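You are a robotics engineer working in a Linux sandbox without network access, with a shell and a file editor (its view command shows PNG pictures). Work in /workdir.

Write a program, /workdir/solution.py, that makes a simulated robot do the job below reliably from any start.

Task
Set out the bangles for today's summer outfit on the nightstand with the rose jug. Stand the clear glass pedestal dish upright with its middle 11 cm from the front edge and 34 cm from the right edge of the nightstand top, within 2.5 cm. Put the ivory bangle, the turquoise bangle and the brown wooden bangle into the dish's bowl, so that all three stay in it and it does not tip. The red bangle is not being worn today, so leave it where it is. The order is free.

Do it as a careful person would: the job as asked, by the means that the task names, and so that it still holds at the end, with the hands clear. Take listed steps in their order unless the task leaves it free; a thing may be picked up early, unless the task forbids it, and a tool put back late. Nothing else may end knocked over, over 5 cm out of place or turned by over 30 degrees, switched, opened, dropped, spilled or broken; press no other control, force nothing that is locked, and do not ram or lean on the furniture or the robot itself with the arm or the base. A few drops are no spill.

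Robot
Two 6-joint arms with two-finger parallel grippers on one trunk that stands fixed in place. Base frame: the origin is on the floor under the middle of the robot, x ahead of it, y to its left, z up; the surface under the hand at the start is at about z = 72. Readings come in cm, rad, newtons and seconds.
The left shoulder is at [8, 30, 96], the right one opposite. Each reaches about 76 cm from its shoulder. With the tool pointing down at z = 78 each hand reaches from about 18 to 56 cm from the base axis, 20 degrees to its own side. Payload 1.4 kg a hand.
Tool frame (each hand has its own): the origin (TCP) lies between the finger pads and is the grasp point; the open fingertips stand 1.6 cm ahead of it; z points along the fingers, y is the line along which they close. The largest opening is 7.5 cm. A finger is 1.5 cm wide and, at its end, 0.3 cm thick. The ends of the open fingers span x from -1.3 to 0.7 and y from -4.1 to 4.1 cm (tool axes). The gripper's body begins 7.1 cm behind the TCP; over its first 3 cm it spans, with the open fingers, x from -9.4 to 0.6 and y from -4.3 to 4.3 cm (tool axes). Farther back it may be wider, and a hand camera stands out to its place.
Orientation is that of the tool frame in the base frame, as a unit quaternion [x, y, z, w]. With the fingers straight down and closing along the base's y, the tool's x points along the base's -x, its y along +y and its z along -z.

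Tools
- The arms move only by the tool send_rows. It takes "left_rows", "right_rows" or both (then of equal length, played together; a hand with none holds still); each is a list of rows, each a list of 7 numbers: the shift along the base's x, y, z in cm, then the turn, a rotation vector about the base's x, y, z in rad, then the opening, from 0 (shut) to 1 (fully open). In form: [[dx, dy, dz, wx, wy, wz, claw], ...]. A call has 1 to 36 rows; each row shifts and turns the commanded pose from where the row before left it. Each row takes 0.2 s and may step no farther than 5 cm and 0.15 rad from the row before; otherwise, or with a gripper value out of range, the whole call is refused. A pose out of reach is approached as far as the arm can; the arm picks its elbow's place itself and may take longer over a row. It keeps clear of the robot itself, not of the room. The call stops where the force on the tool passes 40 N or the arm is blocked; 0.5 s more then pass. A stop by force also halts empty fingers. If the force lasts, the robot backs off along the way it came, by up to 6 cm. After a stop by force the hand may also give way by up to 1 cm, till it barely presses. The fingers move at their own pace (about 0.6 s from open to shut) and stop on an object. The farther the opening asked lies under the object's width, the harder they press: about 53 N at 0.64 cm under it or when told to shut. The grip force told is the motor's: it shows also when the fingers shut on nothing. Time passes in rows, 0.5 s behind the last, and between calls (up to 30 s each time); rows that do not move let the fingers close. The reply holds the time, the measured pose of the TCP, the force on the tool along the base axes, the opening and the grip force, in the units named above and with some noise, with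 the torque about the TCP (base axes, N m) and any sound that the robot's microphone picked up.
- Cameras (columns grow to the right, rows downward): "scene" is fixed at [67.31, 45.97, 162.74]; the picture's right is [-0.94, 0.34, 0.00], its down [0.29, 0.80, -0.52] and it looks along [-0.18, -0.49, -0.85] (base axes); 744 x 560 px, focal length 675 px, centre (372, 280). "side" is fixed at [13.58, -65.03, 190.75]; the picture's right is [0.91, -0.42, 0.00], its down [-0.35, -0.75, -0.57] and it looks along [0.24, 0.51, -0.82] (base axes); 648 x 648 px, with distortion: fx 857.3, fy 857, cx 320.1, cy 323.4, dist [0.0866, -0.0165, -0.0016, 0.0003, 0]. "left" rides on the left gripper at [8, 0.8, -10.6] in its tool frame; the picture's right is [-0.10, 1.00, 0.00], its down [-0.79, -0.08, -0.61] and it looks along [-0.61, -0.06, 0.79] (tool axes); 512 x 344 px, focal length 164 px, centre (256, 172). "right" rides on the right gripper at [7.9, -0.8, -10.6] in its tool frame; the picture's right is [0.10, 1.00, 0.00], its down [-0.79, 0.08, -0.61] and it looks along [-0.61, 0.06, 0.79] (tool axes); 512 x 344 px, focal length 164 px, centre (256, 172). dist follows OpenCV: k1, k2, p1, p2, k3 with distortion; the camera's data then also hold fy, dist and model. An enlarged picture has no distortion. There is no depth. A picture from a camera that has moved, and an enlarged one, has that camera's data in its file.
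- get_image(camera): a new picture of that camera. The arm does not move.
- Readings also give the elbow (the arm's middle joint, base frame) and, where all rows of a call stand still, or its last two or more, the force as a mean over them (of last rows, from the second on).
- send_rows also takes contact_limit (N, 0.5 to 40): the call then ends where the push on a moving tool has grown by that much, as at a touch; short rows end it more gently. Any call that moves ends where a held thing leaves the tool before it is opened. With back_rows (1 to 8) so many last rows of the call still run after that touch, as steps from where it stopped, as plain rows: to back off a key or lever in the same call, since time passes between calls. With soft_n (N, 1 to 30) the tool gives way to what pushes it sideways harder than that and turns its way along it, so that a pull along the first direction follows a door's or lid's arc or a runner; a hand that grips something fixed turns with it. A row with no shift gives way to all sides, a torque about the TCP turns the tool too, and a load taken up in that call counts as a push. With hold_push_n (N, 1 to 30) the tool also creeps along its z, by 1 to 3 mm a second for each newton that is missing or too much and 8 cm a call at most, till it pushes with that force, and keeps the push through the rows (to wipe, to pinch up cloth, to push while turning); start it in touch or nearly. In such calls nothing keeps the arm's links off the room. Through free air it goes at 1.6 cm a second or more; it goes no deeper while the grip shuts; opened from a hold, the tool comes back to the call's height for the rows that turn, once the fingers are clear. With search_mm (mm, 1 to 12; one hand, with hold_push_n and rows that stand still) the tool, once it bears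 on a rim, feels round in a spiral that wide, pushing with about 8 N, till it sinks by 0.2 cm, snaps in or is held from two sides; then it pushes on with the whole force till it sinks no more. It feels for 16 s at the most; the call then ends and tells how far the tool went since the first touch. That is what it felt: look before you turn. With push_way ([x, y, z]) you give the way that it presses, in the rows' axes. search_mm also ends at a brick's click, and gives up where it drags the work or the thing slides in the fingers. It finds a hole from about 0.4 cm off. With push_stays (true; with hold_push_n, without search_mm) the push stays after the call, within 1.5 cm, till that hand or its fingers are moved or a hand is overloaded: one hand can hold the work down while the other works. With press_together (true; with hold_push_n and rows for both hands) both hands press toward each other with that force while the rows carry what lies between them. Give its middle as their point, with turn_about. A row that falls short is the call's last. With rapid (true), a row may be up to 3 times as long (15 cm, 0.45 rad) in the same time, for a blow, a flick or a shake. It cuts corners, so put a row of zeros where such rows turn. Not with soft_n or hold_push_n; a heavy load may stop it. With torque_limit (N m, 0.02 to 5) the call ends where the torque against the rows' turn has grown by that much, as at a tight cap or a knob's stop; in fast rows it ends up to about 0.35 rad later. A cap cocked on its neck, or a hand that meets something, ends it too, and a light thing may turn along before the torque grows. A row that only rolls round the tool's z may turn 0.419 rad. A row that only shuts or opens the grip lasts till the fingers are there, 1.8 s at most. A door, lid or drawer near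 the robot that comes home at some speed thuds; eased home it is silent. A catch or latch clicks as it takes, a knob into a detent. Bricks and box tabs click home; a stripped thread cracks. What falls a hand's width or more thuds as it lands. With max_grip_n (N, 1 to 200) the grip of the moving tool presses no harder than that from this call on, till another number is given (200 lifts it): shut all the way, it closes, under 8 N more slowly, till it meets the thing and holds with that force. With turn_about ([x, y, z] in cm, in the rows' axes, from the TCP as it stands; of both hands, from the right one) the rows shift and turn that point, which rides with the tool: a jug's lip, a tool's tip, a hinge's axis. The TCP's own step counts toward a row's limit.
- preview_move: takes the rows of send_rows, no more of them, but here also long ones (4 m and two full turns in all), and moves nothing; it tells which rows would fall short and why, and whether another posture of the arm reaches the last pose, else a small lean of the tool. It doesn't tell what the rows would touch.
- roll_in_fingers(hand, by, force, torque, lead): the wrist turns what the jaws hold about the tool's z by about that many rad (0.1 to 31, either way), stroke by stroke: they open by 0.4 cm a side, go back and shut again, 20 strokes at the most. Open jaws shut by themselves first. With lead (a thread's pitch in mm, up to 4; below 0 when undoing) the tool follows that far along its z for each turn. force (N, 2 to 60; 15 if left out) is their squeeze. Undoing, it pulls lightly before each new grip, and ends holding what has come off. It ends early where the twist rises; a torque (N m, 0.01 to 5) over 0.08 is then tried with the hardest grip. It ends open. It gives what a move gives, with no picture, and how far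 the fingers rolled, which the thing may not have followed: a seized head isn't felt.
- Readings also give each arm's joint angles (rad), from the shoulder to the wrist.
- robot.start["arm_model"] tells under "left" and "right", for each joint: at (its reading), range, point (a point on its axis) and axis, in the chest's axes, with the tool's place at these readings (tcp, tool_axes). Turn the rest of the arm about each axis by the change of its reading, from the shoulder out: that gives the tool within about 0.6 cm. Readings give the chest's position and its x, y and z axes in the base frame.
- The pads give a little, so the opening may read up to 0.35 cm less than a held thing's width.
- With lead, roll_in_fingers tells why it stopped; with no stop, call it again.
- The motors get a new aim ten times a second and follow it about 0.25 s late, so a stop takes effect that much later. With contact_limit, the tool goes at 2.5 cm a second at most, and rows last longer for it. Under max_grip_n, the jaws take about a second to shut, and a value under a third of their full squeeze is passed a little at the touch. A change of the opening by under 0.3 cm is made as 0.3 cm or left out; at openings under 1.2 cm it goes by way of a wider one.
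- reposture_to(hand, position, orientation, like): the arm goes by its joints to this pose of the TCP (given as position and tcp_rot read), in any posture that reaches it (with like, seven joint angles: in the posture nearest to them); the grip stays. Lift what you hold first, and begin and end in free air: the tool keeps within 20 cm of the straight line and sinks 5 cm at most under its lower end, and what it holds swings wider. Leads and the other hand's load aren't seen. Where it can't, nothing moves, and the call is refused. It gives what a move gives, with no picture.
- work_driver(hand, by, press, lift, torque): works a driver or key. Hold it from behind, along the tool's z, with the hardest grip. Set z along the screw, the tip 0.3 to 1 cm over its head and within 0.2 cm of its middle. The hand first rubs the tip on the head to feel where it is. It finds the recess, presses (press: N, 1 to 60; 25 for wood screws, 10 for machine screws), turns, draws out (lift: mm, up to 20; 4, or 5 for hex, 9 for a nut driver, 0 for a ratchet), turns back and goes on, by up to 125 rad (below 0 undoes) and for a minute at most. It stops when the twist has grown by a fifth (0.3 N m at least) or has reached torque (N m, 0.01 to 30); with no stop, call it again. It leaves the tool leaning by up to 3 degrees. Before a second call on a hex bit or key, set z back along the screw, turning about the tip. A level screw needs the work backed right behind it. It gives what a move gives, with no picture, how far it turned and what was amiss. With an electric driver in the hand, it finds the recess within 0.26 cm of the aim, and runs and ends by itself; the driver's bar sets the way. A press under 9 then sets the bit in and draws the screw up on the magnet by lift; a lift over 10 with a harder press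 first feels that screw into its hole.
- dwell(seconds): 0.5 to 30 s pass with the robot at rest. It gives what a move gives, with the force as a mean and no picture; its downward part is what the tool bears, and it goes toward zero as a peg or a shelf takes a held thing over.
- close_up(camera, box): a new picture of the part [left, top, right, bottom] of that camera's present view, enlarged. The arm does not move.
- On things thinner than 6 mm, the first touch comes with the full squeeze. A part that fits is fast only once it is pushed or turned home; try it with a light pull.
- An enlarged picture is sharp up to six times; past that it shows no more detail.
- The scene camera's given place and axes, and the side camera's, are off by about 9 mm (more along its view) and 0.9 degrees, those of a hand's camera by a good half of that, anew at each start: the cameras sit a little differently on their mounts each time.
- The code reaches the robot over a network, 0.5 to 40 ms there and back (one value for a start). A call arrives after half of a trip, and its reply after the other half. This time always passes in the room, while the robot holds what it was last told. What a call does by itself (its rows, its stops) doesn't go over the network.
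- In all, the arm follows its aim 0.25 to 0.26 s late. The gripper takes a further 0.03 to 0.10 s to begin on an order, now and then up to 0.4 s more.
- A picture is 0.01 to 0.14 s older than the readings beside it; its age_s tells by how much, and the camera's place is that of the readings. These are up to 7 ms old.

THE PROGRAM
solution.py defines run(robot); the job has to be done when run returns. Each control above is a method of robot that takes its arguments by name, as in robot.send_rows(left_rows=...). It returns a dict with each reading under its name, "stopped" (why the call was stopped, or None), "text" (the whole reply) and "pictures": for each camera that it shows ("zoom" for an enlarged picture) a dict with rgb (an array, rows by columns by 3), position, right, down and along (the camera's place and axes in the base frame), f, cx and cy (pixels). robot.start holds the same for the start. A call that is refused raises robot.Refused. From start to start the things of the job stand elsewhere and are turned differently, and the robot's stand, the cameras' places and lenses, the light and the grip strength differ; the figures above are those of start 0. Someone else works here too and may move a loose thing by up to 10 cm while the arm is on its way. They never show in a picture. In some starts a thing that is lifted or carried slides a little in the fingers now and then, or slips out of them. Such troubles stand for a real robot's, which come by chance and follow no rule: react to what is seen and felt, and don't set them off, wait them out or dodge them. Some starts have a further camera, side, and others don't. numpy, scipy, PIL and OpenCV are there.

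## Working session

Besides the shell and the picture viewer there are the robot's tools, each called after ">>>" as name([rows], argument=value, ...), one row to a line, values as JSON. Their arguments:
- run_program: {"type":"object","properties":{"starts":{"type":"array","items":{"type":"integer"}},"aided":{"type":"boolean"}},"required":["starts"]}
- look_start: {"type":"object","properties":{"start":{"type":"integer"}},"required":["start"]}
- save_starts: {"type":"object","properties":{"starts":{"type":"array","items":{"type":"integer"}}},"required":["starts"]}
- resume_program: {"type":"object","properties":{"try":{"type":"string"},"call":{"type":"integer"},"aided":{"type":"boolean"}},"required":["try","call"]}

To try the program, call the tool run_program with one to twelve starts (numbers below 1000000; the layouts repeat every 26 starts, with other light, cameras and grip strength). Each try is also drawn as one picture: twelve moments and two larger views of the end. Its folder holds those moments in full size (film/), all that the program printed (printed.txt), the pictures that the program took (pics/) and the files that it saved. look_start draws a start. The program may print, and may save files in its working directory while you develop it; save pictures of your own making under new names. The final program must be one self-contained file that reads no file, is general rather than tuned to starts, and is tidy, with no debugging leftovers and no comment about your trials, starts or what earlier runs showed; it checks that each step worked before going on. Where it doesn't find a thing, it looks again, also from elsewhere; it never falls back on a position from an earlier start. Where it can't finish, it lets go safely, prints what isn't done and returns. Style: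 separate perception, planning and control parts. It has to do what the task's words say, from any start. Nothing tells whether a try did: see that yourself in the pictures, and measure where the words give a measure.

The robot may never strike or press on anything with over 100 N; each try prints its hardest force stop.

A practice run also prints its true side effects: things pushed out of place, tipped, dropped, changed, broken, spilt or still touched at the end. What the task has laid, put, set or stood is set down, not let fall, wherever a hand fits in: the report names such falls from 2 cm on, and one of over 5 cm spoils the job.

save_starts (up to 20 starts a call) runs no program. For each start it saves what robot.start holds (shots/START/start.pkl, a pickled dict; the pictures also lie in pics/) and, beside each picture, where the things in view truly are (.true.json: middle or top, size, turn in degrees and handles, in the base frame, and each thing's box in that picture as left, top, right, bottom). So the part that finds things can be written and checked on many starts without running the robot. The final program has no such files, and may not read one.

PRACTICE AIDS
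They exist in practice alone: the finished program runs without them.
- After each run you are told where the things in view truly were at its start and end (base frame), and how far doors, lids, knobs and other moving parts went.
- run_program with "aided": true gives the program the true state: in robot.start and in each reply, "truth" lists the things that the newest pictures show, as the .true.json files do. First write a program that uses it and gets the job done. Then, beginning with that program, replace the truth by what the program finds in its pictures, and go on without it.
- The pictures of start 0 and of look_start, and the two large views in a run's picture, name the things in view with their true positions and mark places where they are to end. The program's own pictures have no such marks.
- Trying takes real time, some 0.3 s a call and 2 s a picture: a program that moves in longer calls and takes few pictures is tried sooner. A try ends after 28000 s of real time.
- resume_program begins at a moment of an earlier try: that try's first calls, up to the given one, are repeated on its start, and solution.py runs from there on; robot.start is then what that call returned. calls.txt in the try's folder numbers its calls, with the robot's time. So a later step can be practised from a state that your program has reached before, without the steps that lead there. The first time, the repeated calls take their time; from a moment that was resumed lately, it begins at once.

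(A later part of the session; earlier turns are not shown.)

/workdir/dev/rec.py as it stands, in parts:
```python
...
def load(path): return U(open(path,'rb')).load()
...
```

```bash
cd /workdir/dev && cat src/h_hand.py
```

```text
# ============================================================================ control: one arm

FULL_GAP = 7.5
FRICTION = np.array([4, 10.5, 9, 9, 5.5, 4.5]) / 1000  # how far each moving joint trails its command
MOST_SAG = 4.5
STIFFNESS = 3.0  # the least force with which the tool presses, in N for each cm that it is held back


class Hand:
    """One arm: its readings, how its true pose differs from them, and what it holds."""

    def __init__(self, robot, side):
        self.robot, self.side = robot, side
        self.kinematics = Kinematics(robot.start, side)
        self.take_readings(robot.start)
        self.opening = FULL_GAP
        self.mount = self.read.inverse() @ camera_pose(robot.start["pictures"][side])
        self.error = Pose()
        self.doubt = 0.05
        self.trail = np.zeros(6)
        self.held = None
        self.out = None
        self.left = 1 if side == "left" else -1
        self.lookout = Pose([35, 23 * self.left, 100], tool_axes(-0.25 * self.left, 0.52))

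    def take_readings(self, reply):
        axes = Rotation.from_quat(reply[self.side + "_tcp_rot"]).as_matrix()
        self.read = Pose(reply[self.side + "_position"], axes)
        self.gap = reply[self.side + "_finger_gap"]
        self.force = norm(reply[self.side + "_wrist_force"])

    @property
    def tool(self):
        return Pose(self.read.p + self.error.p, self.error.R @ self.read.R)

    def as_read(self, pose):
        return Pose(pose.p - self.error.p, self.error.R.T @ pose.R)

    def camera(self):
        pose = self.tool @ self.mount
        pose.expect([0.6] * 3 + [self.doubt] * 3)
        return pose

    def adopt(self, camera):
        """Corrects the tool's pose by a fitted pose of the hand's camera."""
        tool = camera @ self.mount.inverse()
        self.error = Pose(tool.p - self.read.p, tool.R @ self.read.R.T)
        self.doubt = 0.025

    def take_up(self, step, pose):
        """The extra step that overcomes the friction of the joints that reverse on the way to pose."""
        angles = self.kinematics.inverse(self.as_read(pose))
        if angles is None:
            return np.zeros(6)
        jacobian = self.kinematics.forward(angles)[1]
        change, before = np.linalg.lstsq(jacobian, step, rcond=None)[0], self.trail
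        self.trail = np.where(np.abs(change) > 0.0015, FRICTION * np.sign(change), before)
        return jacobian @ (self.trail - before)

    def send(self, poses, speed, **options):
        """Sends rows through these poses at speed cm a row; gives the step by which the tool falls short."""
        rows = []
        for last, pose in zip([self.tool, *poses], poses):
            step = last.step_to(pose)
            count = int(max(norm(step[:3]) / speed, norm(step[3:]) / min(0.06 * speed, 0.14))) + 1
            extra = self.take_up(step, pose)
            rows += [extra] * int(extra.any()) + [step / count] * count
        rows = [[*map(float, row), self.opening / FULL_GAP] for row in rows]
        for first in range(0, len(rows), 36):
            reply = self.robot.send_rows(**{self.side + "_rows": rows[first:first + 36]}, **options)
            self.take_readings(reply)
            if reply["stopped"]:
                raise Trouble(reply["stopped"])
        return self.tool.step_to(poses[-1])

    def ease(self, strain):
        """Takes back a step that the tool has not followed, so that it stops pressing."""
        pose = self.tool
        pose.nudge(-strain * min(1, self.force / STIFFNESS / max(norm(strain[:3]), 0.01)))
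        self.send([pose], 1.0)

    def move(self, *poses, speed=1.0, within=1.0):
        """Goes through the poses, and makes up for the soft joints till it is within so much of the last."""
        strain = np.zeros(6)
        for _ in range(6):
            short = self.send(poses, speed)
            strain += short
            if norm(short[:3]) < within:
                return
            if norm(strain[:3]) > MOST_SAG:
                self.ease(strain)
                raise Trouble(f"something holds the {self.side} hand back")
            poses = poses[-1:]

    def lower(self, pose):
        """Steps down till the tool no longer follows; gives how far above pose it then is."""
        step, stuck = 0.25, 0
        for _ in range(30):
            height = self.tool.p[2] - pose.p[2]
            if height < -1.2 or stuck > (0.4 if height < 0.9 else 1.2):
                break
            aside = 0.5 * (pose.p - self.tool.p) * [1, 1, 0] * (height > 0.5)
            short = -self.send([self.tool.shifted(aside - step * UP)], 1.0)[2]
            stuck = 0 if short < 0.4 * step else stuck + short
        return self.tool.p[2] - pose.p[2]

    def grip(self, opening, **options):
        self.opening = opening
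        for _ in range(2):
            self.send([self.tool], 1.0, **options)


# ============================================================================ control: the job

GRIP_FORCE = 30
PINCHED = {DISH: (0.15, 1.1), LIFTED_BANGLE: (0.55, 1.6)}


class Job:
    """Looks, does the next thing that is not done, and looks again."""

    def __init__(self, robot):
        self.robot = robot
        self.scene = Scene()
        self.left, self.right = self.hands = Hand(robot, "left"), Hand(robot, "right")
        self.fixed_cameras = {name: camera_pose(picture) for name, picture in robot.start["pictures"].items()
                              if name in ("scene", "side")}
        for camera in self.fixed_cameras.values():
            camera.expect([0.6] * 3 + [0.01] * 3)
        self.tries = Counter()

    # ---------------------------------------------------------------------------------- looking

    def view(self, name, camera):
        return View(self.robot.get_image(camera=name)["pictures"][name], camera)

    def zoom(self, name, view, camera, point, radius):
        """An enlarged view of the ball round a point, which is given in the frame of the whole view."""
        pixels = view.project(point + radius * circle(12) @ view.camera.R.T)
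        low = np.clip(pixels.min(0), 0, view.size - 40)
        high = np.clip(pixels.max(0), low + 40, view.size)
        box = [int(x) for x in (*low, *high)]
        return View(self.robot.close_up(camera=name, box=box)["pictures"]["zoom"], camera)

    def calibrate(self, hand):
        """Finds the camera's place on the hand from pictures of the fingers."""
        pictures, gaps = [], []
        for opening in (3.2, FULL_GAP):
            hand.grip(opening)
            pictures.append(self.robot.close_up(camera=hand.side, box=[156, 100, 356, 234])["pictures"]["zoom"])
            gaps.append(hand.gap)
        mount, support = find_mount(pictures, gaps, hand.mount)
        if support > CONFIRMED:
            hand.mount = mount
        return support > CONFIRMED

    def first_views(self):
        """Brings the hands to their lookouts; gives views from the start and of the top's corner."""
        views = [View(picture, self.fixed_cameras[name]) for name, picture in self.robot.start["pictures"].items()
                 if name in self.fixed_cameras]
        for hand in self.hands:
            views.append(View(self.robot.start["pictures"][hand.side], hand.camera()))
            hand.move(Pose([31, 30 * hand.left, 93], tool_axes(0, 0.1)), hand.lookout, speed=3)
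            for azimuth in (0, 0.5, -0.3, None):
                if azimuth is None:
                    raise Trouble(f"the {hand.side} camera does not show the fingers")
                hand.move(Pose(hand.lookout.p, turn(azimuth * hand.left * UP) @ hand.lookout.R), speed=3)
                if self.calibrate(hand):
                    break
            hand.move(hand.lookout, speed=3)
        return views + [self.view_from(self.right, Pose([42, -24, 97], tool_axes(1.2, 0.1)))]

    def view_from(self, hand, pose):
        hand.move(pose, speed=3)
        view = self.view(hand.side, hand.camera())
        hand.move(hand.lookout, speed=3)
        return view

    def survey(self, views=()):
        """Brings the scene up to date, and looks from other places for what is missing."""
        cameras = {**self.fixed_cameras, **{hand.side: hand.camera() for hand in self.hands}}
        wholes = {name: self.view(name, camera) for name, camera in cameras.items()}
        views = [*views, *wholes.values()]
        self.scene.update(views)
        for hand in self.hands:
            hand.adopt(cameras[hand.side])
        self.search_bowl(wholes)
        for y, azimuth in ((12, 0), (34, -0.6)):
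            if self.scene.missing():
                views += [self.view_from(hand, Pose([34, y * hand.left, 104], tool_axes(azimuth * hand.left, 0.4)))
                          for hand in self.hands]
                self.scene.update(views)

    def search_bowl(self, wholes):
        lost = [name for name in self.scene.missing() if name in WORN]
        if lost and "dish" in self.scene.things:
            bowl = self.scene.things["dish"].p + RIM_HEIGHT * UP
            views = [self.zoom(name, view, view.camera, bowl, 8) for name, view in wholes.items()]
            for name in lost:
                self.scene.find_in_bowl(name, views)

    def locate(self, hand):
        """Corrects the hand's pose by the things that its camera shows; gives that view."""
        whole = self.view(hand.side, hand.camera())
        align(whole, self.scene.things.values())
        hand.adopt(whole.camera)
        return whole

    def look_at(self, hand, name):
        """Measures the hand against a thing; gives the close view."""
        whole, thing = self.locate(hand), self.scene.things[name]
        middle, radius = (thing.p + 7 * UP, 9.5) if name == "dish" else (thing.p, 7)
        close = self.zoom(hand.side, whole, whole.camera, middle, radius)
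        if not self.scene.track(name, whole, close):
            raise Trouble(f"the {name} is not where it was")
        hand.adopt(whole.camera)
        return close

    def look_at_load(self, hand):
        """Measures how a held thing sits in the fingers."""
        if not PINCHED[hand.held.shape][0] < hand.gap < PINCHED[hand.held.shape][1]:
            raise Trouble("the fingers do not hold it")
        whole = View(self.robot.start["pictures"][hand.side], hand.mount)
        middle, radius = (hand.held.to_world(7 * UP), 9.5) if hand.held.shape is DISH else (hand.held.p, 7)
        close = self.zoom(hand.side, whole, hand.mount, middle, radius)
        held = find_held(hand.held, close)
        if held.support(close) < 0.3:
            raise Trouble("what the fingers hold is not seen")
        hand.held = held

    # ----------------------------------------------------------------------------------- moving

    def travel(self, hand, pose, speed, rise=8):
        poses, _, _ = Room(self.scene).way(balls(hand.held), hand.tool, pose, rise)
        hand.move(*poses, speed=speed, within=0.6)

    def approach(self, grasp, name, distances):
        """Brings the open fingers toward a thing with a look after each step; gives the corrected grasp pose."""
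        self.tries[grasp.key] += 1
        hand, planned = grasp.hand, self.scene.things[name].p
        other = self.left if hand is self.right else self.right
        other.move(other.lookout.shifted([-3, 12 * other.left, 0]), speed=3)
        hand.grip(3.6)
        self.travel(hand, grasp.take.shifted(distances[0] * grasp.out), 3)
        hand.out = grasp.out
        for distance in (*distances[1:], *distances[-1:] * 4):
            self.look_at(hand, name)
            pose = grasp.take.shifted(self.scene.things[name].p - planned)
            if norm(pose.p - grasp.take.p) > 2:
                raise Trouble(f"the {name} has moved")
            if norm(pose.p + distance * grasp.out - hand.tool.p) < 0.3:
                break
            hand.send([pose.shifted(distance * grasp.out)], 1.0)
        if norm(pose.p + distances[-1] * grasp.out - hand.tool.p) > 0.8:
            raise Trouble(f"the {hand.side} hand does not get to the {name}")
        return pose

    def pinch(self, hand, name, shape, lift):
        hand.grip(0, max_grip_n=GRIP_FORCE)
        if not PINCHED[shape][0] < hand.gap < PINCHED[shape][1]:
            raise Trouble(f"the fingers missed the {name}")
        held = hand.tool.inverse() @ self.scene.things.pop(name)
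        hand.held = Thing(shape, held.p, held.R)
        hand.move(hand.tool.shifted(lift * UP), speed=0.6, within=0.3)
        self.look_at_load(hand)

    def set_down(self, hand, place):
        """Lowers the held thing onto the top with its origin at place, and lets go."""
        pose = placing(hand.tool, hand.held, place)
        hand.move(pose.shifted(1.3 * UP), speed=0.6, within=0.3)
        hand.lower(pose)
        self.let_go(hand, 3.6)

    def let_go(self, hand, opening):
        hand.out = -hand.tool.R[:, 2] if hand.held.shape is DISH else UP
        hand.held = None
        hand.grip(opening)

    def back_off(self, hand):
        if hand.out is not None:
            out, hand.out = hand.out, None
            hand.move(hand.tool.shifted(6 * out), speed=0.8)

    def withdraw(self, hand):
        """Puts down whatever the hand holds, and takes the hand back to its lookout."""
        if hand.held is not None and hand.gap < PINCHED[hand.held.shape][0]:
            self.let_go(hand, 3.6 if hand.held.shape is DISH else 1.8)
        elif hand.held is not None and hand.held.shape is DISH:
            self.set_down(hand, np.r_[(hand.tool @ hand.held).p[:2], TOP_Z])
        elif hand.held is not None:
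            place = free_place(self.scene, hand.tool.p)
            self.travel(hand, placing(hand.tool, hand.held, place + 8 * UP), 2)
            self.set_down(hand, place)
        elif hand.opening == 0:
            hand.grip(3.6)
        self.back_off(hand)
        if norm(hand.tool.p - hand.lookout.p) > 3:
            self.travel(hand, hand.lookout, 3)
        hand.grip(FULL_GAP)

    # ------------------------------------------------------------------------------------ steps

    def stand_dish(self, name):
        grasp = plan_dish(self.scene, self.hands, self.tries)
        hand, goal = grasp.hand, self.scene.goal
        self.approach(grasp, name, (10, 6, 4.5, 3, 1.5, 0))
        self.pinch(hand, name, DISH, DISH_LIFT)
        start = placing(hand.tool, hand.held, np.r_[(hand.tool @ hand.held).p[:2], TOP_Z + DISH_LIFT])
        end = placing(grasp.leave, hand.held, goal + DISH_LIFT * UP)
        poses = Room(self.scene).way(balls(hand.held), start, end, 0)[0]
        for pose, foot in [(pose, (pose @ hand.held).p) for pose in poses]:
            hand.move(placing(pose, hand.held, foot), speed=0.7, within=0.4)
            self.locate(hand)
            self.look_at_load(hand)
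        self.set_down(hand, goal)
        self.scene.things[name] = Thing(DISH, goal)

    def take_bangle(self, name, place):
        grasp = plan_bangle(self.scene, self.hands, self.tries, name, place)
        hand = grasp.hand
        if hand.lower(self.approach(grasp, name, (8, 4, 1.6))) > 0.7:
            raise Trouble(f"the fingers came down on the {name}")
        self.pinch(hand, name, LIFTED_BANGLE, 2.5)
        return grasp

    def clear_bangle(self, name):
        place = free_place(self.scene, self.scene.things[name].p, name)
        grasp = self.take_bangle(name, place)
        self.travel(grasp.hand, placing(grasp.leave, grasp.hand.held, place + 3 * UP), 2)
        self.set_down(grasp.hand, place)

    def lay_bangle(self, name):
        scene = self.scene
        height = max(RIM_HEIGHT - 0.35, scene.pile_height() + BANGLE.tube + 0.35)
        grasp = self.take_bangle(name, scene.things["dish"].p + height * UP)
        hand = grasp.hand

        def over_bowl(above):
            pose = placing(grasp.leave, hand.held, scene.things["dish"].p + above * UP)
            aside = unit((pose.to_world(hand.held.p) - pose.p) @ pose.R * [0, 1, 0]) @ pose.R.T
            return pose.shifted(0.3 * aside * (above < RIM_HEIGHT))

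        hover = max(RIM_HEIGHT, height) + 3
        back = unit((grasp.take.p - scene.things["dish"].p) * [1, 1, 0])
        self.travel(hand, over_bowl(hover).shifted(11 * back), 2, 0)
        for above in (hover, max(RIM_HEIGHT + 1, height + 0.8)):
            self.look_at(hand, "dish")
            self.look_at_load(hand)
            hand.move(over_bowl(above), within=0.3)
        self.look_at(hand, "dish")
        self.look_at_load(hand)
        hand.move(over_bowl(height), speed=0.5, within=0.25)
        self.let_go(hand, hand.gap + 0.8)
        self.back_off(hand)
        if not scene.find_in_bowl(name, [self.look_at(hand, "dish")]):
            raise Trouble(f"the {name} is not seen in the bowl")

    def next_step(self):
        """The next step and the thing that it moves, or None when nothing more can be done."""
        scene = self.scene
        if any(name in STANDING for name in scene.missing()):
            return None
        lying = sorted((name for name in WORN if name in scene.things), key=self.tries.__getitem__)
        if scene.dish_error() > (2.1 if scene.in_bowl else 1.2):
            for name in lying:
                if norm(scene.things[name].p - scene.goal) < 9.5:
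                    return self.clear_bangle, name
            return self.stand_dish, "dish"
        return (self.lay_bangle, lying[0]) if lying else None

    def not_done(self):
        scene = self.scene
        things = [f"the {name} was not found" for name in scene.missing()]
        things += [f"the {name} is not in the bowl" for name in WORN if name in scene.things]
        if "dish" in scene.things and "nightstand" in scene.things and scene.dish_error() > 2.5:
            things.append(f"the dish stands {scene.dish_error():.1f} cm from its place")
        return things

    def attempt(self, action, *arguments):
        try:
            action(*arguments)
            return True
        except (Trouble, self.robot.Refused) as trouble:
            print("Trouble:", trouble)
            return False

    def work(self):
        self.survey(self.first_views())
        for _ in range(16):
            step = self.next_step()
            if step is None:
                break
            self.tries[step[1]] += 1
            self.attempt(*step)
            for hand in sorted(self.hands, key=lambda hand: hand.opening):
                any(self.attempt(self.withdraw, hand) for _ in range(3))
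            self.survey()


def run(robot):
    job = Job(robot)
    job.attempt(job.work)
    print("Not done: " + "; ".join(job.not_done()) if job.not_done() else "Done.")
```

>>> run_program(starts=[100,101,102,103], aided=false)

```text
start 100: the program ran to its end; ended at 257 s after 264 calls; force stops 0; side effects: none; picture: runs/018_start100/film.png
truly, at the start (base frame, cm): glass pedestal dish middle [68.0, -6.5, 78.4], turned -90.0 degrees; right nightstand top top [45.0, -0.5, 72.0], turned -90.0 degrees; ivory bangle middle [41.9, -18.1, 72.5], turned -1.0 degrees; glass compote top [68.0, -6.5, 80.9], turned -90.0 degrees; turquoise bangle middle [41.4, 9.1, 72.5], turned -86.0 degrees; wooden bangle middle [42.0, 22.4, 72.5], turned -94.0 degrees; red bangle middle [42.0, -28.0, 72.6], turned -90.0 degrees; dried petal ball middle [64.5, -25.5, 84.8], turned -90.0 degrees; right bedside lamp middle [62.8, 20.9, 89.4], turned -90.0 degrees; lace doily middle [60.5, -25.5, 72.0], its own corners [[55.0, -15.2, 72.1], [50.2, -31.0, 72.1], [70.8, -31.0, 72.1], [70.9, -20.0, 72.1]], 100% lying open; rose jug middle [65.1, -27.1, 79.0], turned -70.0 degrees; white octagonal photo frame middle [61.6, 3.4, 81.5], turned -93.0 degrees; right lamp switch middle [69.2, 16.4, 77.1], turned to 12.0 degrees (shut -12.0, open 12.0); right felt-lined drawer middle [53.3, -0.5, 64.1], slid to 0.0 (shut 0.0, open 27.0)
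truly, at the end (base frame, cm): glass pedestal dish middle [47.3, -2.9, 78.4], turned -73.0 degrees; right nightstand top top [45.0, -0.5, 72.0], turned -90.0 degrees; ivory bangle middle [47.4, -3.4, 83.1], turned -8.0 degrees; glass compote top [47.3, -2.9, 80.9], turned -73.0 degrees; turquoise bangle middle [47.2, -2.7, 83.9], turned -97.0 degrees; wooden bangle middle [47.2, -2.2, 84.8], turned -121.0 degrees; red bangle middle [42.0, -28.0, 72.6], turned -90.0 degrees; dried petal ball middle [64.5, -25.5, 84.8], turned -90.0 degrees; right bedside lamp middle [62.8, 20.9, 89.4], turned -90.0 degrees; rose jug middle [65.1, -27.1, 79.0], turned -70.0 degrees; white octagonal photo frame middle [61.6, 3.4, 81.5], turned -93.0 degrees; lace doily middle [60.5, -25.5, 72.0], its own corners [[55.0, -15.2, 72.1], [50.2, -31.0, 72.1], [70.8, -31.0, 72.1], [70.9, -20.0, 72.1]], 100% lying open; right lamp switch middle [69.2, 16.4, 77.1], turned to 12.0 degrees (shut -12.0, open 12.0)
truly, parts that move: right lamp switch turns from -12 (shut) to 12 (open) degrees: 12 at the start, 12 to 12 on the way, 12 at the end; right felt-lined drawer slides from 0 (shut) to 270 (open) mm: 0 at the start, 0 to 0 on the way, 0 at the end; right pull-out tray slides from 0 (shut) to 260 (open) mm: 0 at the start, 0 to 0 on the way, 0 at the end; upper right bedside drawer slides from 0 (shut) to 300 (open) mm: 0 at the start, 0 to 0 on the way, 0 at the end
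Done.

start 101: the program ran to its end; ended at 257 s after 260 calls; force stops 0; side effects: none; picture: runs/018_start101/film.png
truly, at the start (base frame, cm): glass pedestal dish middle [68.0, -6.5, 78.4], turned -90.0 degrees; right nightstand top top [45.0, -0.5, 72.0], turned -90.0 degrees; ivory bangle middle [40.4, -15.0, 72.5], turned -7.0 degrees; glass compote top [68.0, -6.5, 80.9], turned -90.0 degrees; turquoise bangle middle [42.6, 8.9, 72.5], turned 75.0 degrees; wooden bangle middle [45.8, 25.1, 72.5], turned 117.0 degrees; red bangle middle [42.0, -28.0, 72.6], turned -90.0 degrees; dried petal ball middle [64.5, -25.5, 84.8], turned -90.0 degrees; right bedside lamp middle [62.8, 20.9, 89.4], turned -90.0 degrees; lace doily middle [60.5, -25.5, 72.0], its own corners [[55.0, -15.2, 72.1], [50.2, -31.0, 72.1], [70.8, -31.0, 72.1], [70.9, -20.0, 72.1]], 100% lying open; rose jug middle [65.1, -27.1, 79.0], turned -70.0 degrees; white octagonal photo frame middle [61.6, 3.4, 81.5], turned -93.0 degrees; right lamp switch middle [69.2, 16.4, 77.1], turned to 12.0 degrees (shut -12.0, open 12.0); right felt-lined drawer middle [53.3, -0.5, 64.1], slid to 0.0 (shut 0.0, open 27.0)
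truly, at the end (base frame, cm): glass pedestal dish middle [47.2, -3.0, 78.4], turned -71.0 degrees; right nightstand top top [45.0, -0.5, 72.0], turned -90.0 degrees; ivory bangle middle [47.3, -2.9, 83.1], turned 0.0 degrees; glass compote top [47.2, -3.0, 80.9], turned -71.0 degrees; turquoise bangle middle [47.1, -3.3, 84.1], turned 68.0 degrees; wooden bangle middle [47.0, -2.8, 85.1], turned 86.0 degrees; red bangle middle [42.0, -28.0, 72.6], turned -90.0 degrees; dried petal ball middle [64.5, -25.5, 84.8], turned -90.0 degrees; right bedside lamp middle [62.8, 20.9, 89.4], turned -90.0 degrees; rose jug middle [65.1, -27.1, 79.0], turned -70.0 degrees; white octagonal photo frame middle [61.6, 3.4, 81.5], turned -93.0 degrees; lace doily middle [60.5, -25.5, 72.0], its own corners [[55.0, -15.2, 72.1], [50.2, -31.0, 72.1], [70.8, -31.0, 72.1], [70.9, -20.0, 72.1]], 100% lying open; right lamp switch middle [69.2, 16.4, 77.1], turned to 12.0 degrees (shut -12.0, open 12.0)
truly, parts that move: right lamp switch turns from -12 (shut) to 12 (open) degrees: 12 at the start, 12 to 12 on the way, 12 at the end; right felt-lined drawer slides from 0 (shut) to 270 (open) mm: 0 at the start, 0 to 0 on the way, 0 at the end; right pull-out tray slides from 0 (shut) to 260 (open) mm: 0 at the start, 0 to 0 on the way, 0 at the end; upper right bedside drawer slides from 0 (shut) to 300 (open) mm: 0 at the start, 0 to 0 on the way, 0 at the end
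Done.

start 102: the program ran to its end; ended at 257 s after 259 calls; force stops 0; side effects: none; picture: runs/018_start102/film.png
truly, at the start (base frame, cm): glass pedestal dish middle [68.0, -6.5, 78.4], turned -90.0 degrees; right nightstand top top [45.0, -0.5, 72.0], turned -90.0 degrees; ivory bangle middle [39.6, -16.1, 72.5], turned 90.0 degrees; glass compote top [68.0, -6.5, 80.9], turned -90.0 degrees; turquoise bangle middle [45.2, 12.6, 72.5], turned -106.0 degrees; wooden bangle middle [42.3, 29.0, 72.5], turned 44.0 degrees; red bangle middle [42.0, -28.0, 72.6], turned -90.0 degrees; dried petal ball middle [64.5, -25.5, 84.8], turned -90.0 degrees; right bedside lamp middle [62.8, 20.9, 89.4], turned -90.0 degrees; lace doily middle [60.5, -25.5, 72.0], its own corners [[55.0, -15.2, 72.1], [50.2, -31.0, 72.1], [70.8, -31.0, 72.1], [70.9, -20.0, 72.1]], 100% lying open; rose jug middle [65.1, -27.1, 79.0], turned -70.0 degrees; white octagonal photo frame middle [61.6, 3.4, 81.5], turned -93.0 degrees; right lamp switch middle [69.2, 16.4, 77.1], turned to 12.0 degrees (shut -12.0, open 12.0); right felt-lined drawer middle [53.3, -0.5, 64.1], slid to 0.0 (shut 0.0, open 27.0)
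truly, at the end (base frame, cm): glass pedestal dish middle [47.5, -3.0, 78.4], turned -68.0 degrees; right nightstand top top [45.0, -0.5, 72.0], turned -90.0 degrees; ivory bangle middle [47.4, -3.1, 83.1], turned 77.0 degrees; glass compote top [47.5, -3.0, 80.9], turned -68.0 degrees; turquoise bangle middle [47.5, -3.3, 84.1], turned -139.0 degrees; wooden bangle middle [47.5, -2.4, 85.0], turned 10.0 degrees; red bangle middle [42.0, -28.0, 72.6], turned -90.0 degrees; dried petal ball middle [64.5, -25.5, 84.8], turned -90.0 degrees; right bedside lamp middle [62.8, 20.9, 89.4], turned -90.0 degrees; white octagonal photo frame middle [61.6, 3.4, 81.5], turned -93.0 degrees; rose jug middle [65.1, -27.1, 79.0], turned -70.0 degrees; lace doily middle [60.5, -25.5, 72.0], its own corners [[55.0, -15.2, 72.1], [50.2, -31.0, 72.1], [70.8, -31.0, 72.1], [70.9, -20.0, 72.1]], 100% lying open; right lamp switch middle [69.2, 16.4, 77.1], turned to 12.0 degrees (shut -12.0, open 12.0)
truly, parts that move: right lamp switch turns from -12 (shut) to 12 (open) degrees: 12 at the start, 12 to 12 on the way, 12 at the end; right felt-lined drawer slides from 0 (shut) to 270 (open) mm: 0 at the start, 0 to 0 on the way, 0 at the end; right pull-out tray slides from 0 (shut) to 260 (open) mm: 0 at the start, 0 to 0 on the way, 0 at the end; upper right bedside drawer slides from 0 (shut) to 300 (open) mm: 0 at the start, 0 to 0 on the way, 0 at the end
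Done.

start 103: the program ran to its end; ended at 294 s after 304 calls; force stops 0; side effects: none; picture: runs/018_start103/film.png
truly, at the start (base frame, cm): glass pedestal dish middle [68.0, -6.5, 78.4], turned -90.0 degrees; right nightstand top top [45.0, -0.5, 72.0], turned -90.0 degrees; ivory bangle middle [38.5, -15.9, 72.5], turned -89.0 degrees; glass compote top [68.0, -6.5, 80.9], turned -90.0 degrees; turquoise bangle middle [40.3, 8.9, 72.5], turned 179.0 degrees; wooden bangle middle [41.1, 23.4, 72.5], turned 105.0 degrees; red bangle middle [42.0, -28.0, 72.6], turned -90.0 degrees; dried petal ball middle [64.5, -25.5, 84.8], turned -90.0 degrees; right bedside lamp middle [62.8, 20.9, 89.4], turned -90.0 degrees; lace doily middle [60.5, -25.5, 72.0], its own corners [[55.0, -15.2, 72.1], [50.2, -31.0, 72.1], [70.8, -31.0, 72.1], [70.9, -20.0, 72.1]], 100% lying open; rose jug middle [65.1, -27.1, 79.0], turned -70.0 degrees; white octagonal photo frame middle [61.6, 3.4, 81.5], turned -93.0 degrees; right lamp switch middle [69.2, 16.4, 77.1], turned to 12.0 degrees (shut -12.0, open 12.0)
truly, at the end (base frame, cm): glass pedestal dish middle [47.5, -2.9, 78.4], turned -73.0 degrees; right nightstand top top [45.0, -0.5, 72.0], turned -90.0 degrees; ivory bangle middle [47.5, -3.0, 83.1], turned -101.0 degrees; glass compote top [47.5, -2.9, 80.9], turned -73.0 degrees; turquoise bangle middle [47.3, -2.8, 85.1], turned -180.0 degrees; wooden bangle middle [47.0, -2.7, 84.1], turned 90.0 degrees; red bangle middle [42.0, -28.0, 72.6], turned -90.0 degrees; dried petal ball middle [64.5, -25.5, 84.8], turned -90.0 degrees; right bedside lamp middle [62.8, 20.9, 89.4], turned -90.0 degrees; rose jug middle [65.1, -27.1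, 79.0], turned -70.0 degrees; white octagonal photo frame middle [61.6, 3.4, 81.5], turned -93.0 degrees; lace doily middle [60.5, -25.5, 72.0], its own corners [[55.0, -15.2, 72.1], [50.2, -31.0, 72.1], [70.8, -31.0, 72.1], [70.9, -20.0, 72.1]], 100% lying open; right lamp switch middle [69.2, 16.4, 77.1], turned to 12.0 degrees (shut -12.0, open 12.0)
truly, parts that move: right lamp switch turns from -12 (shut) to 12 (open) degrees: 12 at the start, 12 to 12 on the way, 12 at the end; right felt-lined drawer slides from 0 (shut) to 270 (open) mm: 0 at the start, 0 to 0 on the way, 0 at the end; right pull-out tray slides from 0 (shut) to 260 (open) mm: 0 at the start, 0 to 0 on the way, 0 at the end; upper right bedside drawer slides from 0 (shut) to 300 (open) mm: 0 at the start, 0 to 0 on the way, 0 at the end
Trouble: the fingers came down on the turquoise bangle
Done.
```

```bash
cd /workdir && cat dev/dbg.py && grep -n -i "trouble\|step\|survey" runs/017_start20/log.txt | head -60; df -h /workdir | tail -1
```

```text
import resource, rec, lib, numpy as np, cv2, os, time, pickle, traceback
from lib import *
from common import draw, sheet
np.set_printoptions(precision=2,suppress=True,linewidth=200)
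TR={}; IMS=[]; ROWS=[]; ST={'n':0,'clock':0}
class Proxy:
    def __init__(s,r): s.r=r; s.start=r.start; s.Refused=r.Refused; s.up(r.start)
    def up(s,x):
        for t in x.get('truth',[]): TR[t['name']]=t
        ST['clock']=x.get('clock',ST['clock'])
    def __getattr__(s,k):
        f=getattr(s.r,k)
        def g(**kw):
            x=f(**kw); s.up(x); ST['n']+=1; ST['last']=x
            if k=='send_rows':
                side='left' if 'left_rows' in kw else 'right'; rows=np.array(kw[side+'_rows']); p=np.array(x[side+'_position']); name=TR.get('glass pedestal dish' if CUR.get('name')=='dish' else CUR.get('name'))
                M.write(f"{ST['n']} {x['clock']:.1f} {side[0]} n={len(rows)} cmd {rows[:,:3].sum(0)} {np.degrees(rows[:,3:6].sum(0)).round(1)} got {p-ST.get(side,p)} at {p} F {np.array(x[side+'_wrist_force'])} gap {x[side+'_finger_gap']} {name and (name['centre'],name.get('tilt'))}\n"); M.flush(); ST[side]=p
                ROWS.append(dict(n=ST['n'],side=side,rows=rows,q=x[side+'_joint angles'],p=p,quat=x[side+'_tcp_rot'],gap=x[side+'_finger_gap'],F=x[side+'_wrist_force'],stopped=x['stopped']))
                T.write(f"{ST['n']} {x['text']}\n"); T.flush()
            if x.get('stopped'): log('STOP',x['stopped'])
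            return x
        return g
F=None
def log(*a):
    F.write(f"[{ST['n']} {ST['clock']:.0f}s] "+' '.join(str(x) for x in a)+'\n'); F.flush()
def tr(name):
    t=TR.get('glass pedestal dish' if name=='dish' else name)
    return '' if t is None else f"TRUE {t['centre']} {t.get('tilt')}"
def keep(v,things,tag):
    im=draw(v,things); im=cv2.resize(im,(384,int(384*im.shape[0]/im.shape[1])),interpolation=cv2.INTER_AREA)[:258].copy()
    cv2.putText(im,f"{ST['n']} {tag}",(3,14),0,0.5,(255,255,0),1); IMS.append(im)
def wrap(o,name,after=None,before=None):
    f=getattr(o,name)
    def g(*a,**k):
        if before: before(*a,**k)
        r=f(*a,**k)
        if after: after(r,*a,**k)
        return r
    setattr(o,name,g)
CUR={}
def hs(h): return f"tool {h.tool.p} err {h.error.p} {np.degrees(turn_vector(h.error.R)).round(1)} gap {h.gap}"
wrap(lib,'find_mount',lambda r,p,g,n: log('mount',r[0].p-n.p,round(r[1],2)))
def a_update(r,s,views):
    log('update',len(views),'views;',' '.join(f"{k[:5]}{t.p[:2].round(1)}{t.confirmation(views):.2f}" for k,t in s.things.items()),'bowl',list(s.in_bowl),'missing',s.missing(), 'dish_err %.2f'%s.dish_error() if 'dish' in s.things and 'nightstand' in s.things else '')
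wrap(Scene,'update',a_update)
def a_track(r,s,name,whole,close):
    t=s.things[name]; log('track',name,r,t.p,'%.2f'%t.support(close),'cam',whole.camera.deviation()[:3],np.degrees(whole.camera.deviation()[3:]).round(1),tr(name)); keep(close,[t],name)
wrap(Scene,'track',a_track)
def a_held(r,t,v):
    log('held %.2f'%r.support(v),r.p,'d',r.p-t.p,'lean %.1f'%np.degrees(np.arccos(min(1,abs(r.R[:,2]@t.R[:,2])))),tr(CUR.get('name',''))); keep(v,[r],'held')
wrap(lib,'find_held',a_held)
def a_bowl(r,s,name,views):
    log('bowl',name,r,(s.in_bowl[name].p,round(np.degrees(s.in_bowl[name].tilt()))) if r else '',tr(name))
    t=[Thing(LIFTED_BANGLE,s.in_bowl[name].p+s.things['dish'].p,s.in_bowl[name].R)] if r else []
    if r: log('   support',[round(t[0].support(v),2) for v in views])
    keep(views[-1],t,'bowl')
wrap(Scene,'find_in_bowl',a_bowl)
wrap(lib,'plan_dish',lambda r,*a: (CUR.update(name='dish'),log('PLAN dish',*r.key,'%.1f'%r.cost)))
wrap(lib,'plan_bangle',lambda r,s,h,b,name,p: (CUR.update(name=name),log('PLAN',name,*r.key,'%.1f'%r.cost)))
wrap(Room,'way',lambda r,s,b,st,e,rise: log('  way',st.p.round(1),*[p.p.round(1) for p in r[0][1::2]],'cost %.0f clear %.1f'%r[1:]))
wrap(Hand,'send',lambda r,h,poses,speed,**k: (M.write(f'    short {r[:3]} {np.degrees(r[3:]).round(1)}\n'),M.flush()))
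wrap(Hand,'lower',lambda r,h,p: log('lower %.2f'%r,hs(h),'off',h.tool.p-p.p,tr(CUR.get('name',''))))
wrap(Job,'let_go',lambda r,j,h,o: log('let go',hs(h),tr(CUR.get('name','')),tr('dish')),lambda j,h,o: log('before let go',(h.tool@h.held).p,'tilt %.1f'%np.degrees((h.tool@h.held).tilt()),tr(CUR.get('name',''))))
wrap(Job,'pinch',lambda r,j,h,*a: log('pinched',hs(h),tr(CUR['name'])))
wrap(Job,'locate',lambda r,j,h: log('  locate',hs(h)))
wrap(Job,'look_at_load',None,lambda j,h: CUR.update(hand=h))
def recorder(kind):
    def f(*a):
        h=CUR.get('hand'); rec.dump(dict(args=a,truth=dict(TR),name=CUR.get('name'),tool=h.tool if h else None,gap=h.gap if h else None),f"rec_{kind}_{ST['n']:03d}.pkl")
    return f
wrap(Scene,'update',None,recorder('update')); wrap(Scene,'track',None,recorder('track')); wrap(lib,'find_held',None,recorder('held')); wrap(Scene,'find_in_bowl',None,recorder('bowl'))
def run(robot):
    global F,M,T
    M=open('moves.txt','w'); T=open('texts.txt','w')
    F=open('log.txt','w'); TR.clear(); IMS.clear(); ST.update(n=0,clock=0); t=time.time()
    lib.print=lambda *a: (log(*a),print(*a))
    try: lib.run(Proxy(robot))
    except Exception: log(traceback.format_exc()); raise
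    finally:
        pickle.dump(ROWS,open('rows.pkl','wb'))
        if IMS: sheet(IMS,6,'sheet.jpg')
        log('real',round(time.time()-t),'cpu',round(time.process_time()),'MB',resource.getrusage(0).ru_maxrss//1000)
16:[34 55s] Trouble: the dish is not where it was
/dev/vda        252G  6.1G   76G   8% /
```

View /workdir/runs/018_start103/film.png

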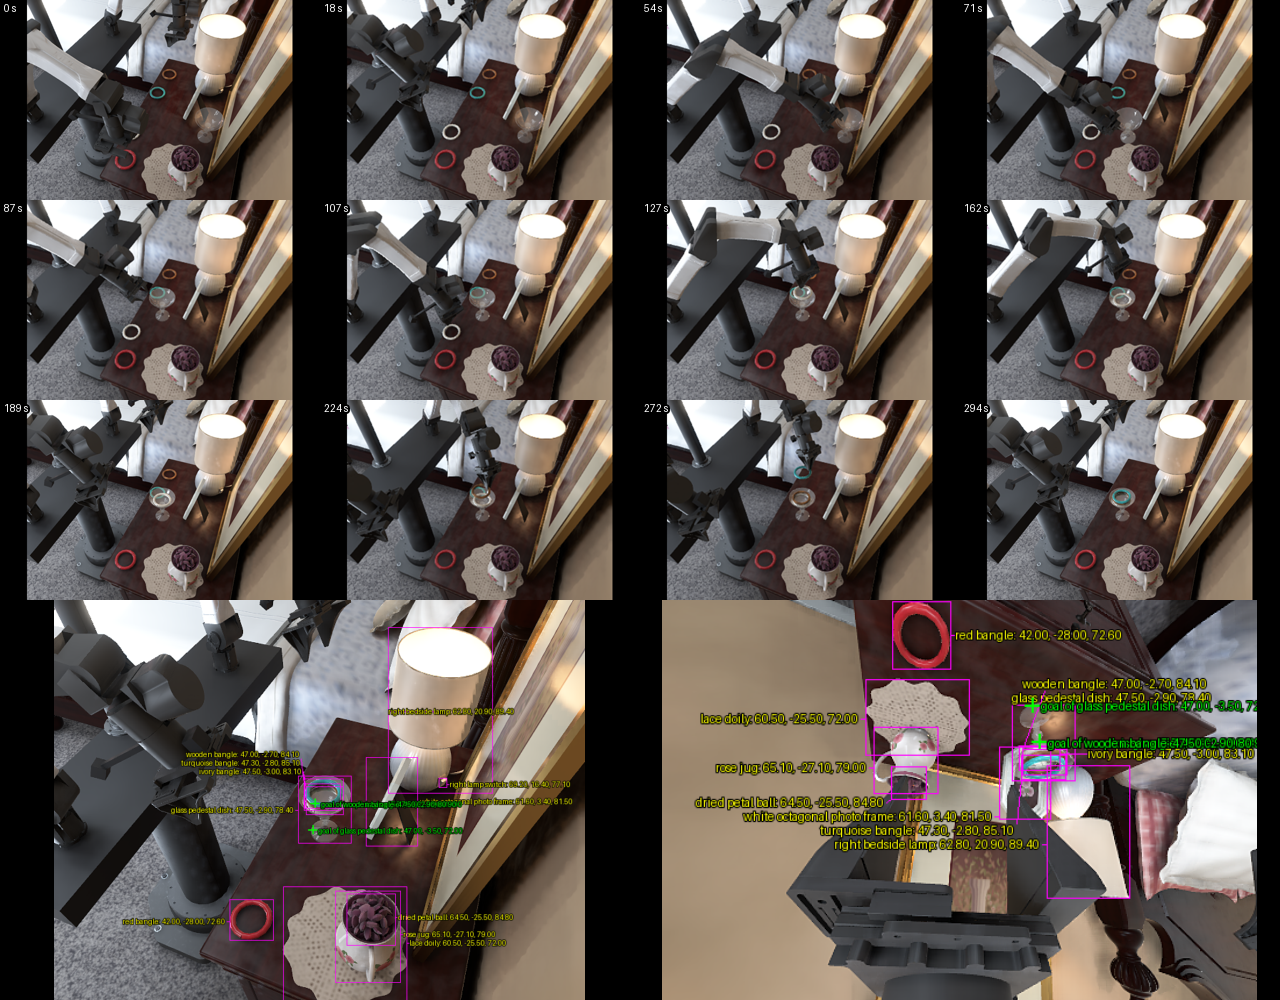

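```bash
cd /workdir/runs/018_start103 && ls | head; ls pics | wc -l; sed -n 130,200p calls.txt | cut -c1-220; cat ../017_start20/log.txt | sed -n 1,45p | cut -c1-230
```

```text
calls.txt
film
film.png
pics
printed.txt
solution.py
248
130 133.5 s get_image
131 133.7 s close_up
132 133.7 s close_up
133 135.2 s send_rows
134 136.1 s send_rows
135 136.8 s send_rows
136 137.5 s send_rows
137 139.8 s send_rows
138 139.8 s get_image
139 140.0 s close_up
140 143.9 s send_rows
141 144.9 s send_rows
142 146.0 s send_rows
143 146.7 s send_rows
144 148.8 s send_rows
145 149.5 s send_rows
146 150.2 s send_rows
147 150.2 s get_image
148 150.2 s get_image
149 150.2 s get_image
150 150.2 s get_image
151 153.9 s send_rows
152 156.0 s send_rows
153 156.7 s send_rows
154 161.6 s send_rows
155 162.5 s send_rows
156 162.5 s get_image
157 162.7 s close_up
158 164.3 s send_rows
159 164.3 s get_image
160 164.4 s close_up
161 165.8 s send_rows
162 165.8 s get_image
163 165.9 s close_up
164 166.9 s send_rows
165 166.9 s get_image
166 167.1 s close_up
167 168.1 s send_rows
168 168.1 s get_image
169 168.2 s close_up
170 169.2 s send_rows
171 169.2 s get_image
172 169.4 s close_up
173 170.4 s send_rows
174 171.3 s send_rows
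175 172.3 s send_rows
176 173.2 s send_rows
177 174.1 s send_rows
178 175.0 s send_rows
179 177.3 s send_rows
180 182.4 s send_rows
181 183.3 s send_rows
182 184.2 s send_rows
183 184.9 s send_rows
184 187.2 s send_rows
185 187.9 s send_rows
186 188.6 s send_rows
187 188.6 s get_image
188 188.6 s get_image
189 188.7 s get_image
190 188.7 s get_image
191 192.4 s send_rows
192 193.5 s send_rows
193 194.2 s send_rows
194 197.7 s send_rows
195 198.6 s send_rows
196 199.6 s send_rows
197 200.5 s send_rows
198 200.5 s get_image
199 200.6 s close_up
200 202.4 s send_rows
[8 7s] mount [-0.12  0.22  0.25] 0.66
[17 16s] mount [-0.31  0.08 -0.17] 0.63
[25 22s] update 9 views; red b[ 46.9 -33.2]0.88 ivory[ 43.9 -21.7]0.92 turqu[45.5  7.4]0.87 woode[47.1 23.8]0.81 night[ 40.8 -42.7]0.78 photo[61.7 -1.4]0.61 jug[ 69.4 -30.6]0.51 lamp[67.5 15.6]0.57 dish[ 72.8 -11.7]0.66 bowl [] mi
[25 22s]   way [ 68.9 -14.9  85.5] [ 65.1 -20.4  85.5] [ 54.9 -21.8  85.5] [ 48.5 -12.5  85. ] cost 74 clear 2.1
[25 22s]   way [ 69.4 -15.3  85.3] [ 66.6 -19.9  85.3] [ 55.2 -22.9  85.3] [ 49.1 -12.8  84.8] cost 74 clear 2.1
[25 22s]   way [ 69.6 -15.6  85.5] [ 63.6 -21.3  85.5] [ 55.9 -22.2  85.5] [ 49.3 -13.   85. ] cost 101 clear 1.4
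[25 22s]   way [ 70.2 -15.9  85.3] [ 64.6 -21.5  85.3] [ 56.8 -22.6  85.3] [ 50.  -13.3  84.8] cost 100 clear 1.5
[25 22s]   way [ 71.1 -16.3  85.3] [ 56.6 -25.8  85.3] [ 48.8 -11.7  84.8] [ 50.9 -13.5  84.8] cost 145 clear 1.0
[25 22s]   way [ 68.8 -14.6  85.3] [ 67.2 -19.5  85.3] [ 55.  -21.8  85.3] [ 48.3 -12.2  84.8] cost 60 clear 2.3
[25 22s] PLAN dish dish right 0.8 0.85 1.0 4.5
[28 50s]   way [ 34.9 -23.2  99.8] [ 43.7 -20.4  96.3] [ 52.4 -17.6  92.9] [ 61.1 -14.7  89.4] cost 31 clear 4.3
[30 53s]   locate tool [ 61.55 -14.83  89.47] err [ 0.   -0.51 -0.52] [ 1.5  1.  -1.6] gap 3.59
[31 53s] track dish True [ 72.74 -11.61  71.88] 0.62 cam [-0.04 -0.28 -0.26] [ 1.  -0.6  0.8] TRUE [73.0, -11.5, 78.4] 0
[33 55s]   locate tool [ 64.07 -15.1   87.01] err [-0.49 -0.24 -0.55] [ 1.7  0.8 -0.3] gap 3.59
[34 55s] track dish False [ 72.74 -11.61  71.88] 0.08 cam [-0.59  0.07 -0.32] [ 0.1 -1.3  0.7] TRUE [71.7, -8.7, 78.4] 0
[34 55s] Trouble: the dish is not where it was
[35 58s]   way [ 58.8 -14.6  90. ] [ 50.9 -17.4  93.3] [ 42.9 -20.2  96.7] [ 35. -23. 100.] cost 29 clear 5.6
[38 63s]   way [32.2 35.1 99.9] [ 33.1  31.  100. ] [ 34.1  27.  100. ] [ 35.  23. 100.] cost 13 clear 19.7
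[45 67s] update 4 views; red b[ 46.9 -33.2]0.85 ivory[ 44.  -21.8]0.92 turqu[45.6  7.4]0.83 woode[47.1 23.8]0.79 night[ 40.8 -42.7]0.75 photo[61.7 -1.4]0.60 jug[ 69.4 -30.6]0.47 lamp[67.5 15.6]0.59 dish[71.5 -8.8]0.63 bowl [] miss
[45 67s]   way [ 70.1 -13.6  85.3] [ 71.1 -17.2  85.3] [ 59.  -23.2  85.3] [ 50.9 -13.5  84.8] cost 219 clear 0.6
[45 67s]   way [ 68.5 -12.9  85.5] [ 69.5 -17.   85.5] [ 58.6 -23.2  85.4] [ 49.3 -13.   85. ] cost 166 clear 0.6
[45 67s]   way [ 69.2 -13.2  85.3] [ 70.2 -17.3  85.3] [ 58.3 -23.8  85.3] [ 50.  -13.3  84.8] cost 164 clear 0.6
[45 67s]   way [ 67.8 -12.2  85.5] [ 68.8 -18.   85.5] [ 56.4 -22.6  85.5] [ 48.5 -12.5  85. ] cost 143 clear 0.6
[45 67s]   way [ 70.8 -13.6  85. ] [ 70.9 -17.1  85. ] [ 57.3 -24.5  85. ] [ 51.6 -13.5  84.5] cost 295 clear 0.4
[45 67s]   way [ 69.9 -13.4  85. ] [ 70.9 -17.2  85. ] [ 58.4 -24.2  85. ] [ 50.7 -13.4  84.5] cost 173 clear 0.6
[45 67s] PLAN dish dish right 0.8 0.6 1.0 7.3
[48 74s]   way [ 35.5 -22.9 100.7] [ 44.2 -20.1  97.5] [ 52.9 -17.2  94.3] [ 61.5 -14.3  91.1] cost 31 clear 4.5
[52 79s]   locate tool [ 61.55 -14.14  91.2 ] err [-0.05 -0.38 -0.62] [ 1.2  1.8 -1.9] gap 3.59
[53 79s] track dish True [71.44 -8.84 71.91] 0.53 cam [ 0.08 -0.08 -0.09] [0.5 0.6 0.3] TRUE [71.7, -8.7, 78.4] 0
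[55 81s]   locate tool [ 64.2  -13.96  88.82] err [-0.12 -0.49 -0.47] [ 1.4  1.6 -1.4] gap 3.59
[56 81s] track dish True [71.23 -8.82 71.91] 0.51 cam [-0.12 -0.28  0.16] [0.2 0.  0.6] TRUE [71.7, -8.7, 78.4] 0
[58 83s]   locate tool [ 65.01 -13.8   87.28] err [-0.16 -0.57 -0.48] [ 1.4  1.8 -1.1] gap 3.59
[59 83s] track dish True [71.07 -8.79 71.91] 0.49 cam [-0.15 -0.2  -0.03] [ 0.1 -0.1  0.5] TRUE [71.7, -8.7, 78.4] 0
[61 84s]   locate tool [ 66.05 -13.1   86.19] err [-0.27 -0.5  -0.49] [ 1.3  2.  -0.9] gap 3.59
[62 84s] track dish True [70.99 -8.75 71.92] 0.47 cam [-0.06  0.1   0.01] [-0.1  0.2  0.1] TRUE [71.7, -8.7, 78.4] 0
[64 85s]   locate tool [ 66.86 -12.82  85.24] err [-0.38 -0.2  -0.51] [ 1.1  2.1 -0.5] gap 3.59
[65 85s] track dish True [70.95 -8.72 71.91] 0.47 cam [-0.11  0.24 -0.03] [-0.2 -0.   0.3] TRUE [71.7, -8.7, 78.4] 0
[67 87s]   locate tool [ 67.84 -12.58  84.1 ] err [-0.48 -0.12 -0.51] [ 1.1  1.9 -0.5] gap 3.59
[68 87s] track dish True [70.89 -8.72 71.9 ] 0.42 cam [-0.09  0.09 -0.04] [ 0.  -0.3 -0.1] TRUE [71.7, -8.7, 78.4] 0
[77 98s] held 0.32 [ 6.46 -2.4  11.15] d [-0.07  0.24 -0.07] lean 0.3 TRUE [71.4, -8.7, 80.1] 3
[77 98s] pinched tool [ 67.97 -12.84  85.89] err [-0.5  -0.12 -0.49] [ 1.2  1.7 -0.5] gap 0.33 TRUE [71.4, -8.7, 80.1] 3
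[77 98s]   way [ 67.9 -12.9  85.5] [ 68.9 -17.4  85.5] [ 57.4 -23.4  84.9] [ 49.3 -12.9  84.9] cost 217 clear -0.0
[84 105s]   locate tool [ 68.97 -15.28  86.45] err [-0.32 -0.2  -0.62] [ 1.5  2.1 -1.1] gap 0.33
[85 105s] held 0.66 [ 6.59 -2.25 11.07] d [ 0.13  0.16 -0.08] lean 0.9 TRUE [72.2, -11.1, 80.7] 3
[87 107s]   locate tool [ 69.54 -17.62  85.82] err [ 0.25 -0.51 -0.61] [ 1.5  1.8 -2. ] gap 0.33
```

```bash
cd /workdir/runs/018_start103 && ls pics | sed -n 120,160p | tr '\n' ' '; ls film
```

```text
158_zoom.png 167_scene.json 167_scene.png 168_side.json 168_side.png 169_left.json 169_left.png 170_right.json 170_right.png 177_right.json 177_right.png 178_zoom.json 178_zoom.png 180_right.json 180_right.png 181_zoom.json 181_zoom.png 183_right.json 183_right.png 184_zoom.json 184_zoom.png 186_right.json 186_right.png 187_zoom.json 187_zoom.png 189_right.json 189_right.png 190_zoom.json 190_zoom.png 192_right.json 192_right.png 193_zoom.json 193_zoom.png 210_scene.json 210_scene.png 211_side.json 211_side.png 212_left.json 212_left.png 213_right.json 213_right.png 00_0s.png
01_18s.png
02_54s.png
03_71s.png
04_87s.png
05_107s.png
06_127s.png
07_162s.png
08_189s.png
09_224s.png
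10_272s.png
11_294s.png
```

```bash
cd /workdir/runs/018_start103 && python - <<'E'
import cv2, numpy as np, json
ims=[]
for n in (177,180,183,186,189,192):
    a=cv2.imread(f'pics/{n}_right.png'); b=cv2.imread(f'pics/{n+1}_zoom.png')
    b=cv2.resize(b,(int(b.shape[1]*344/b.shape[0]),344)); 
    c=np.zeros((344,512,3),np.uint8); c[:,:min(512,b.shape[1])]=b[:,:512]; ims.append(c)
    j=json.load(open(f'pics/{n}_right.json')); print(n,j.get('position'))
cv2.imwrite('/workdir/view/a.png',np.vstack([np.hstack(ims[:3]),np.hstack(ims[3:])]))
E
```

```text
177 [30.78, 2.38, 88.74]
180 [30.09, 2.51, 85.94]
183 [30.28, 2.92, 83.38]
186 [30.11, 2.52, 83.03]
189 [30.2, 2.81, 83.55]
192 [30.01, 2.69, 82.83]
```

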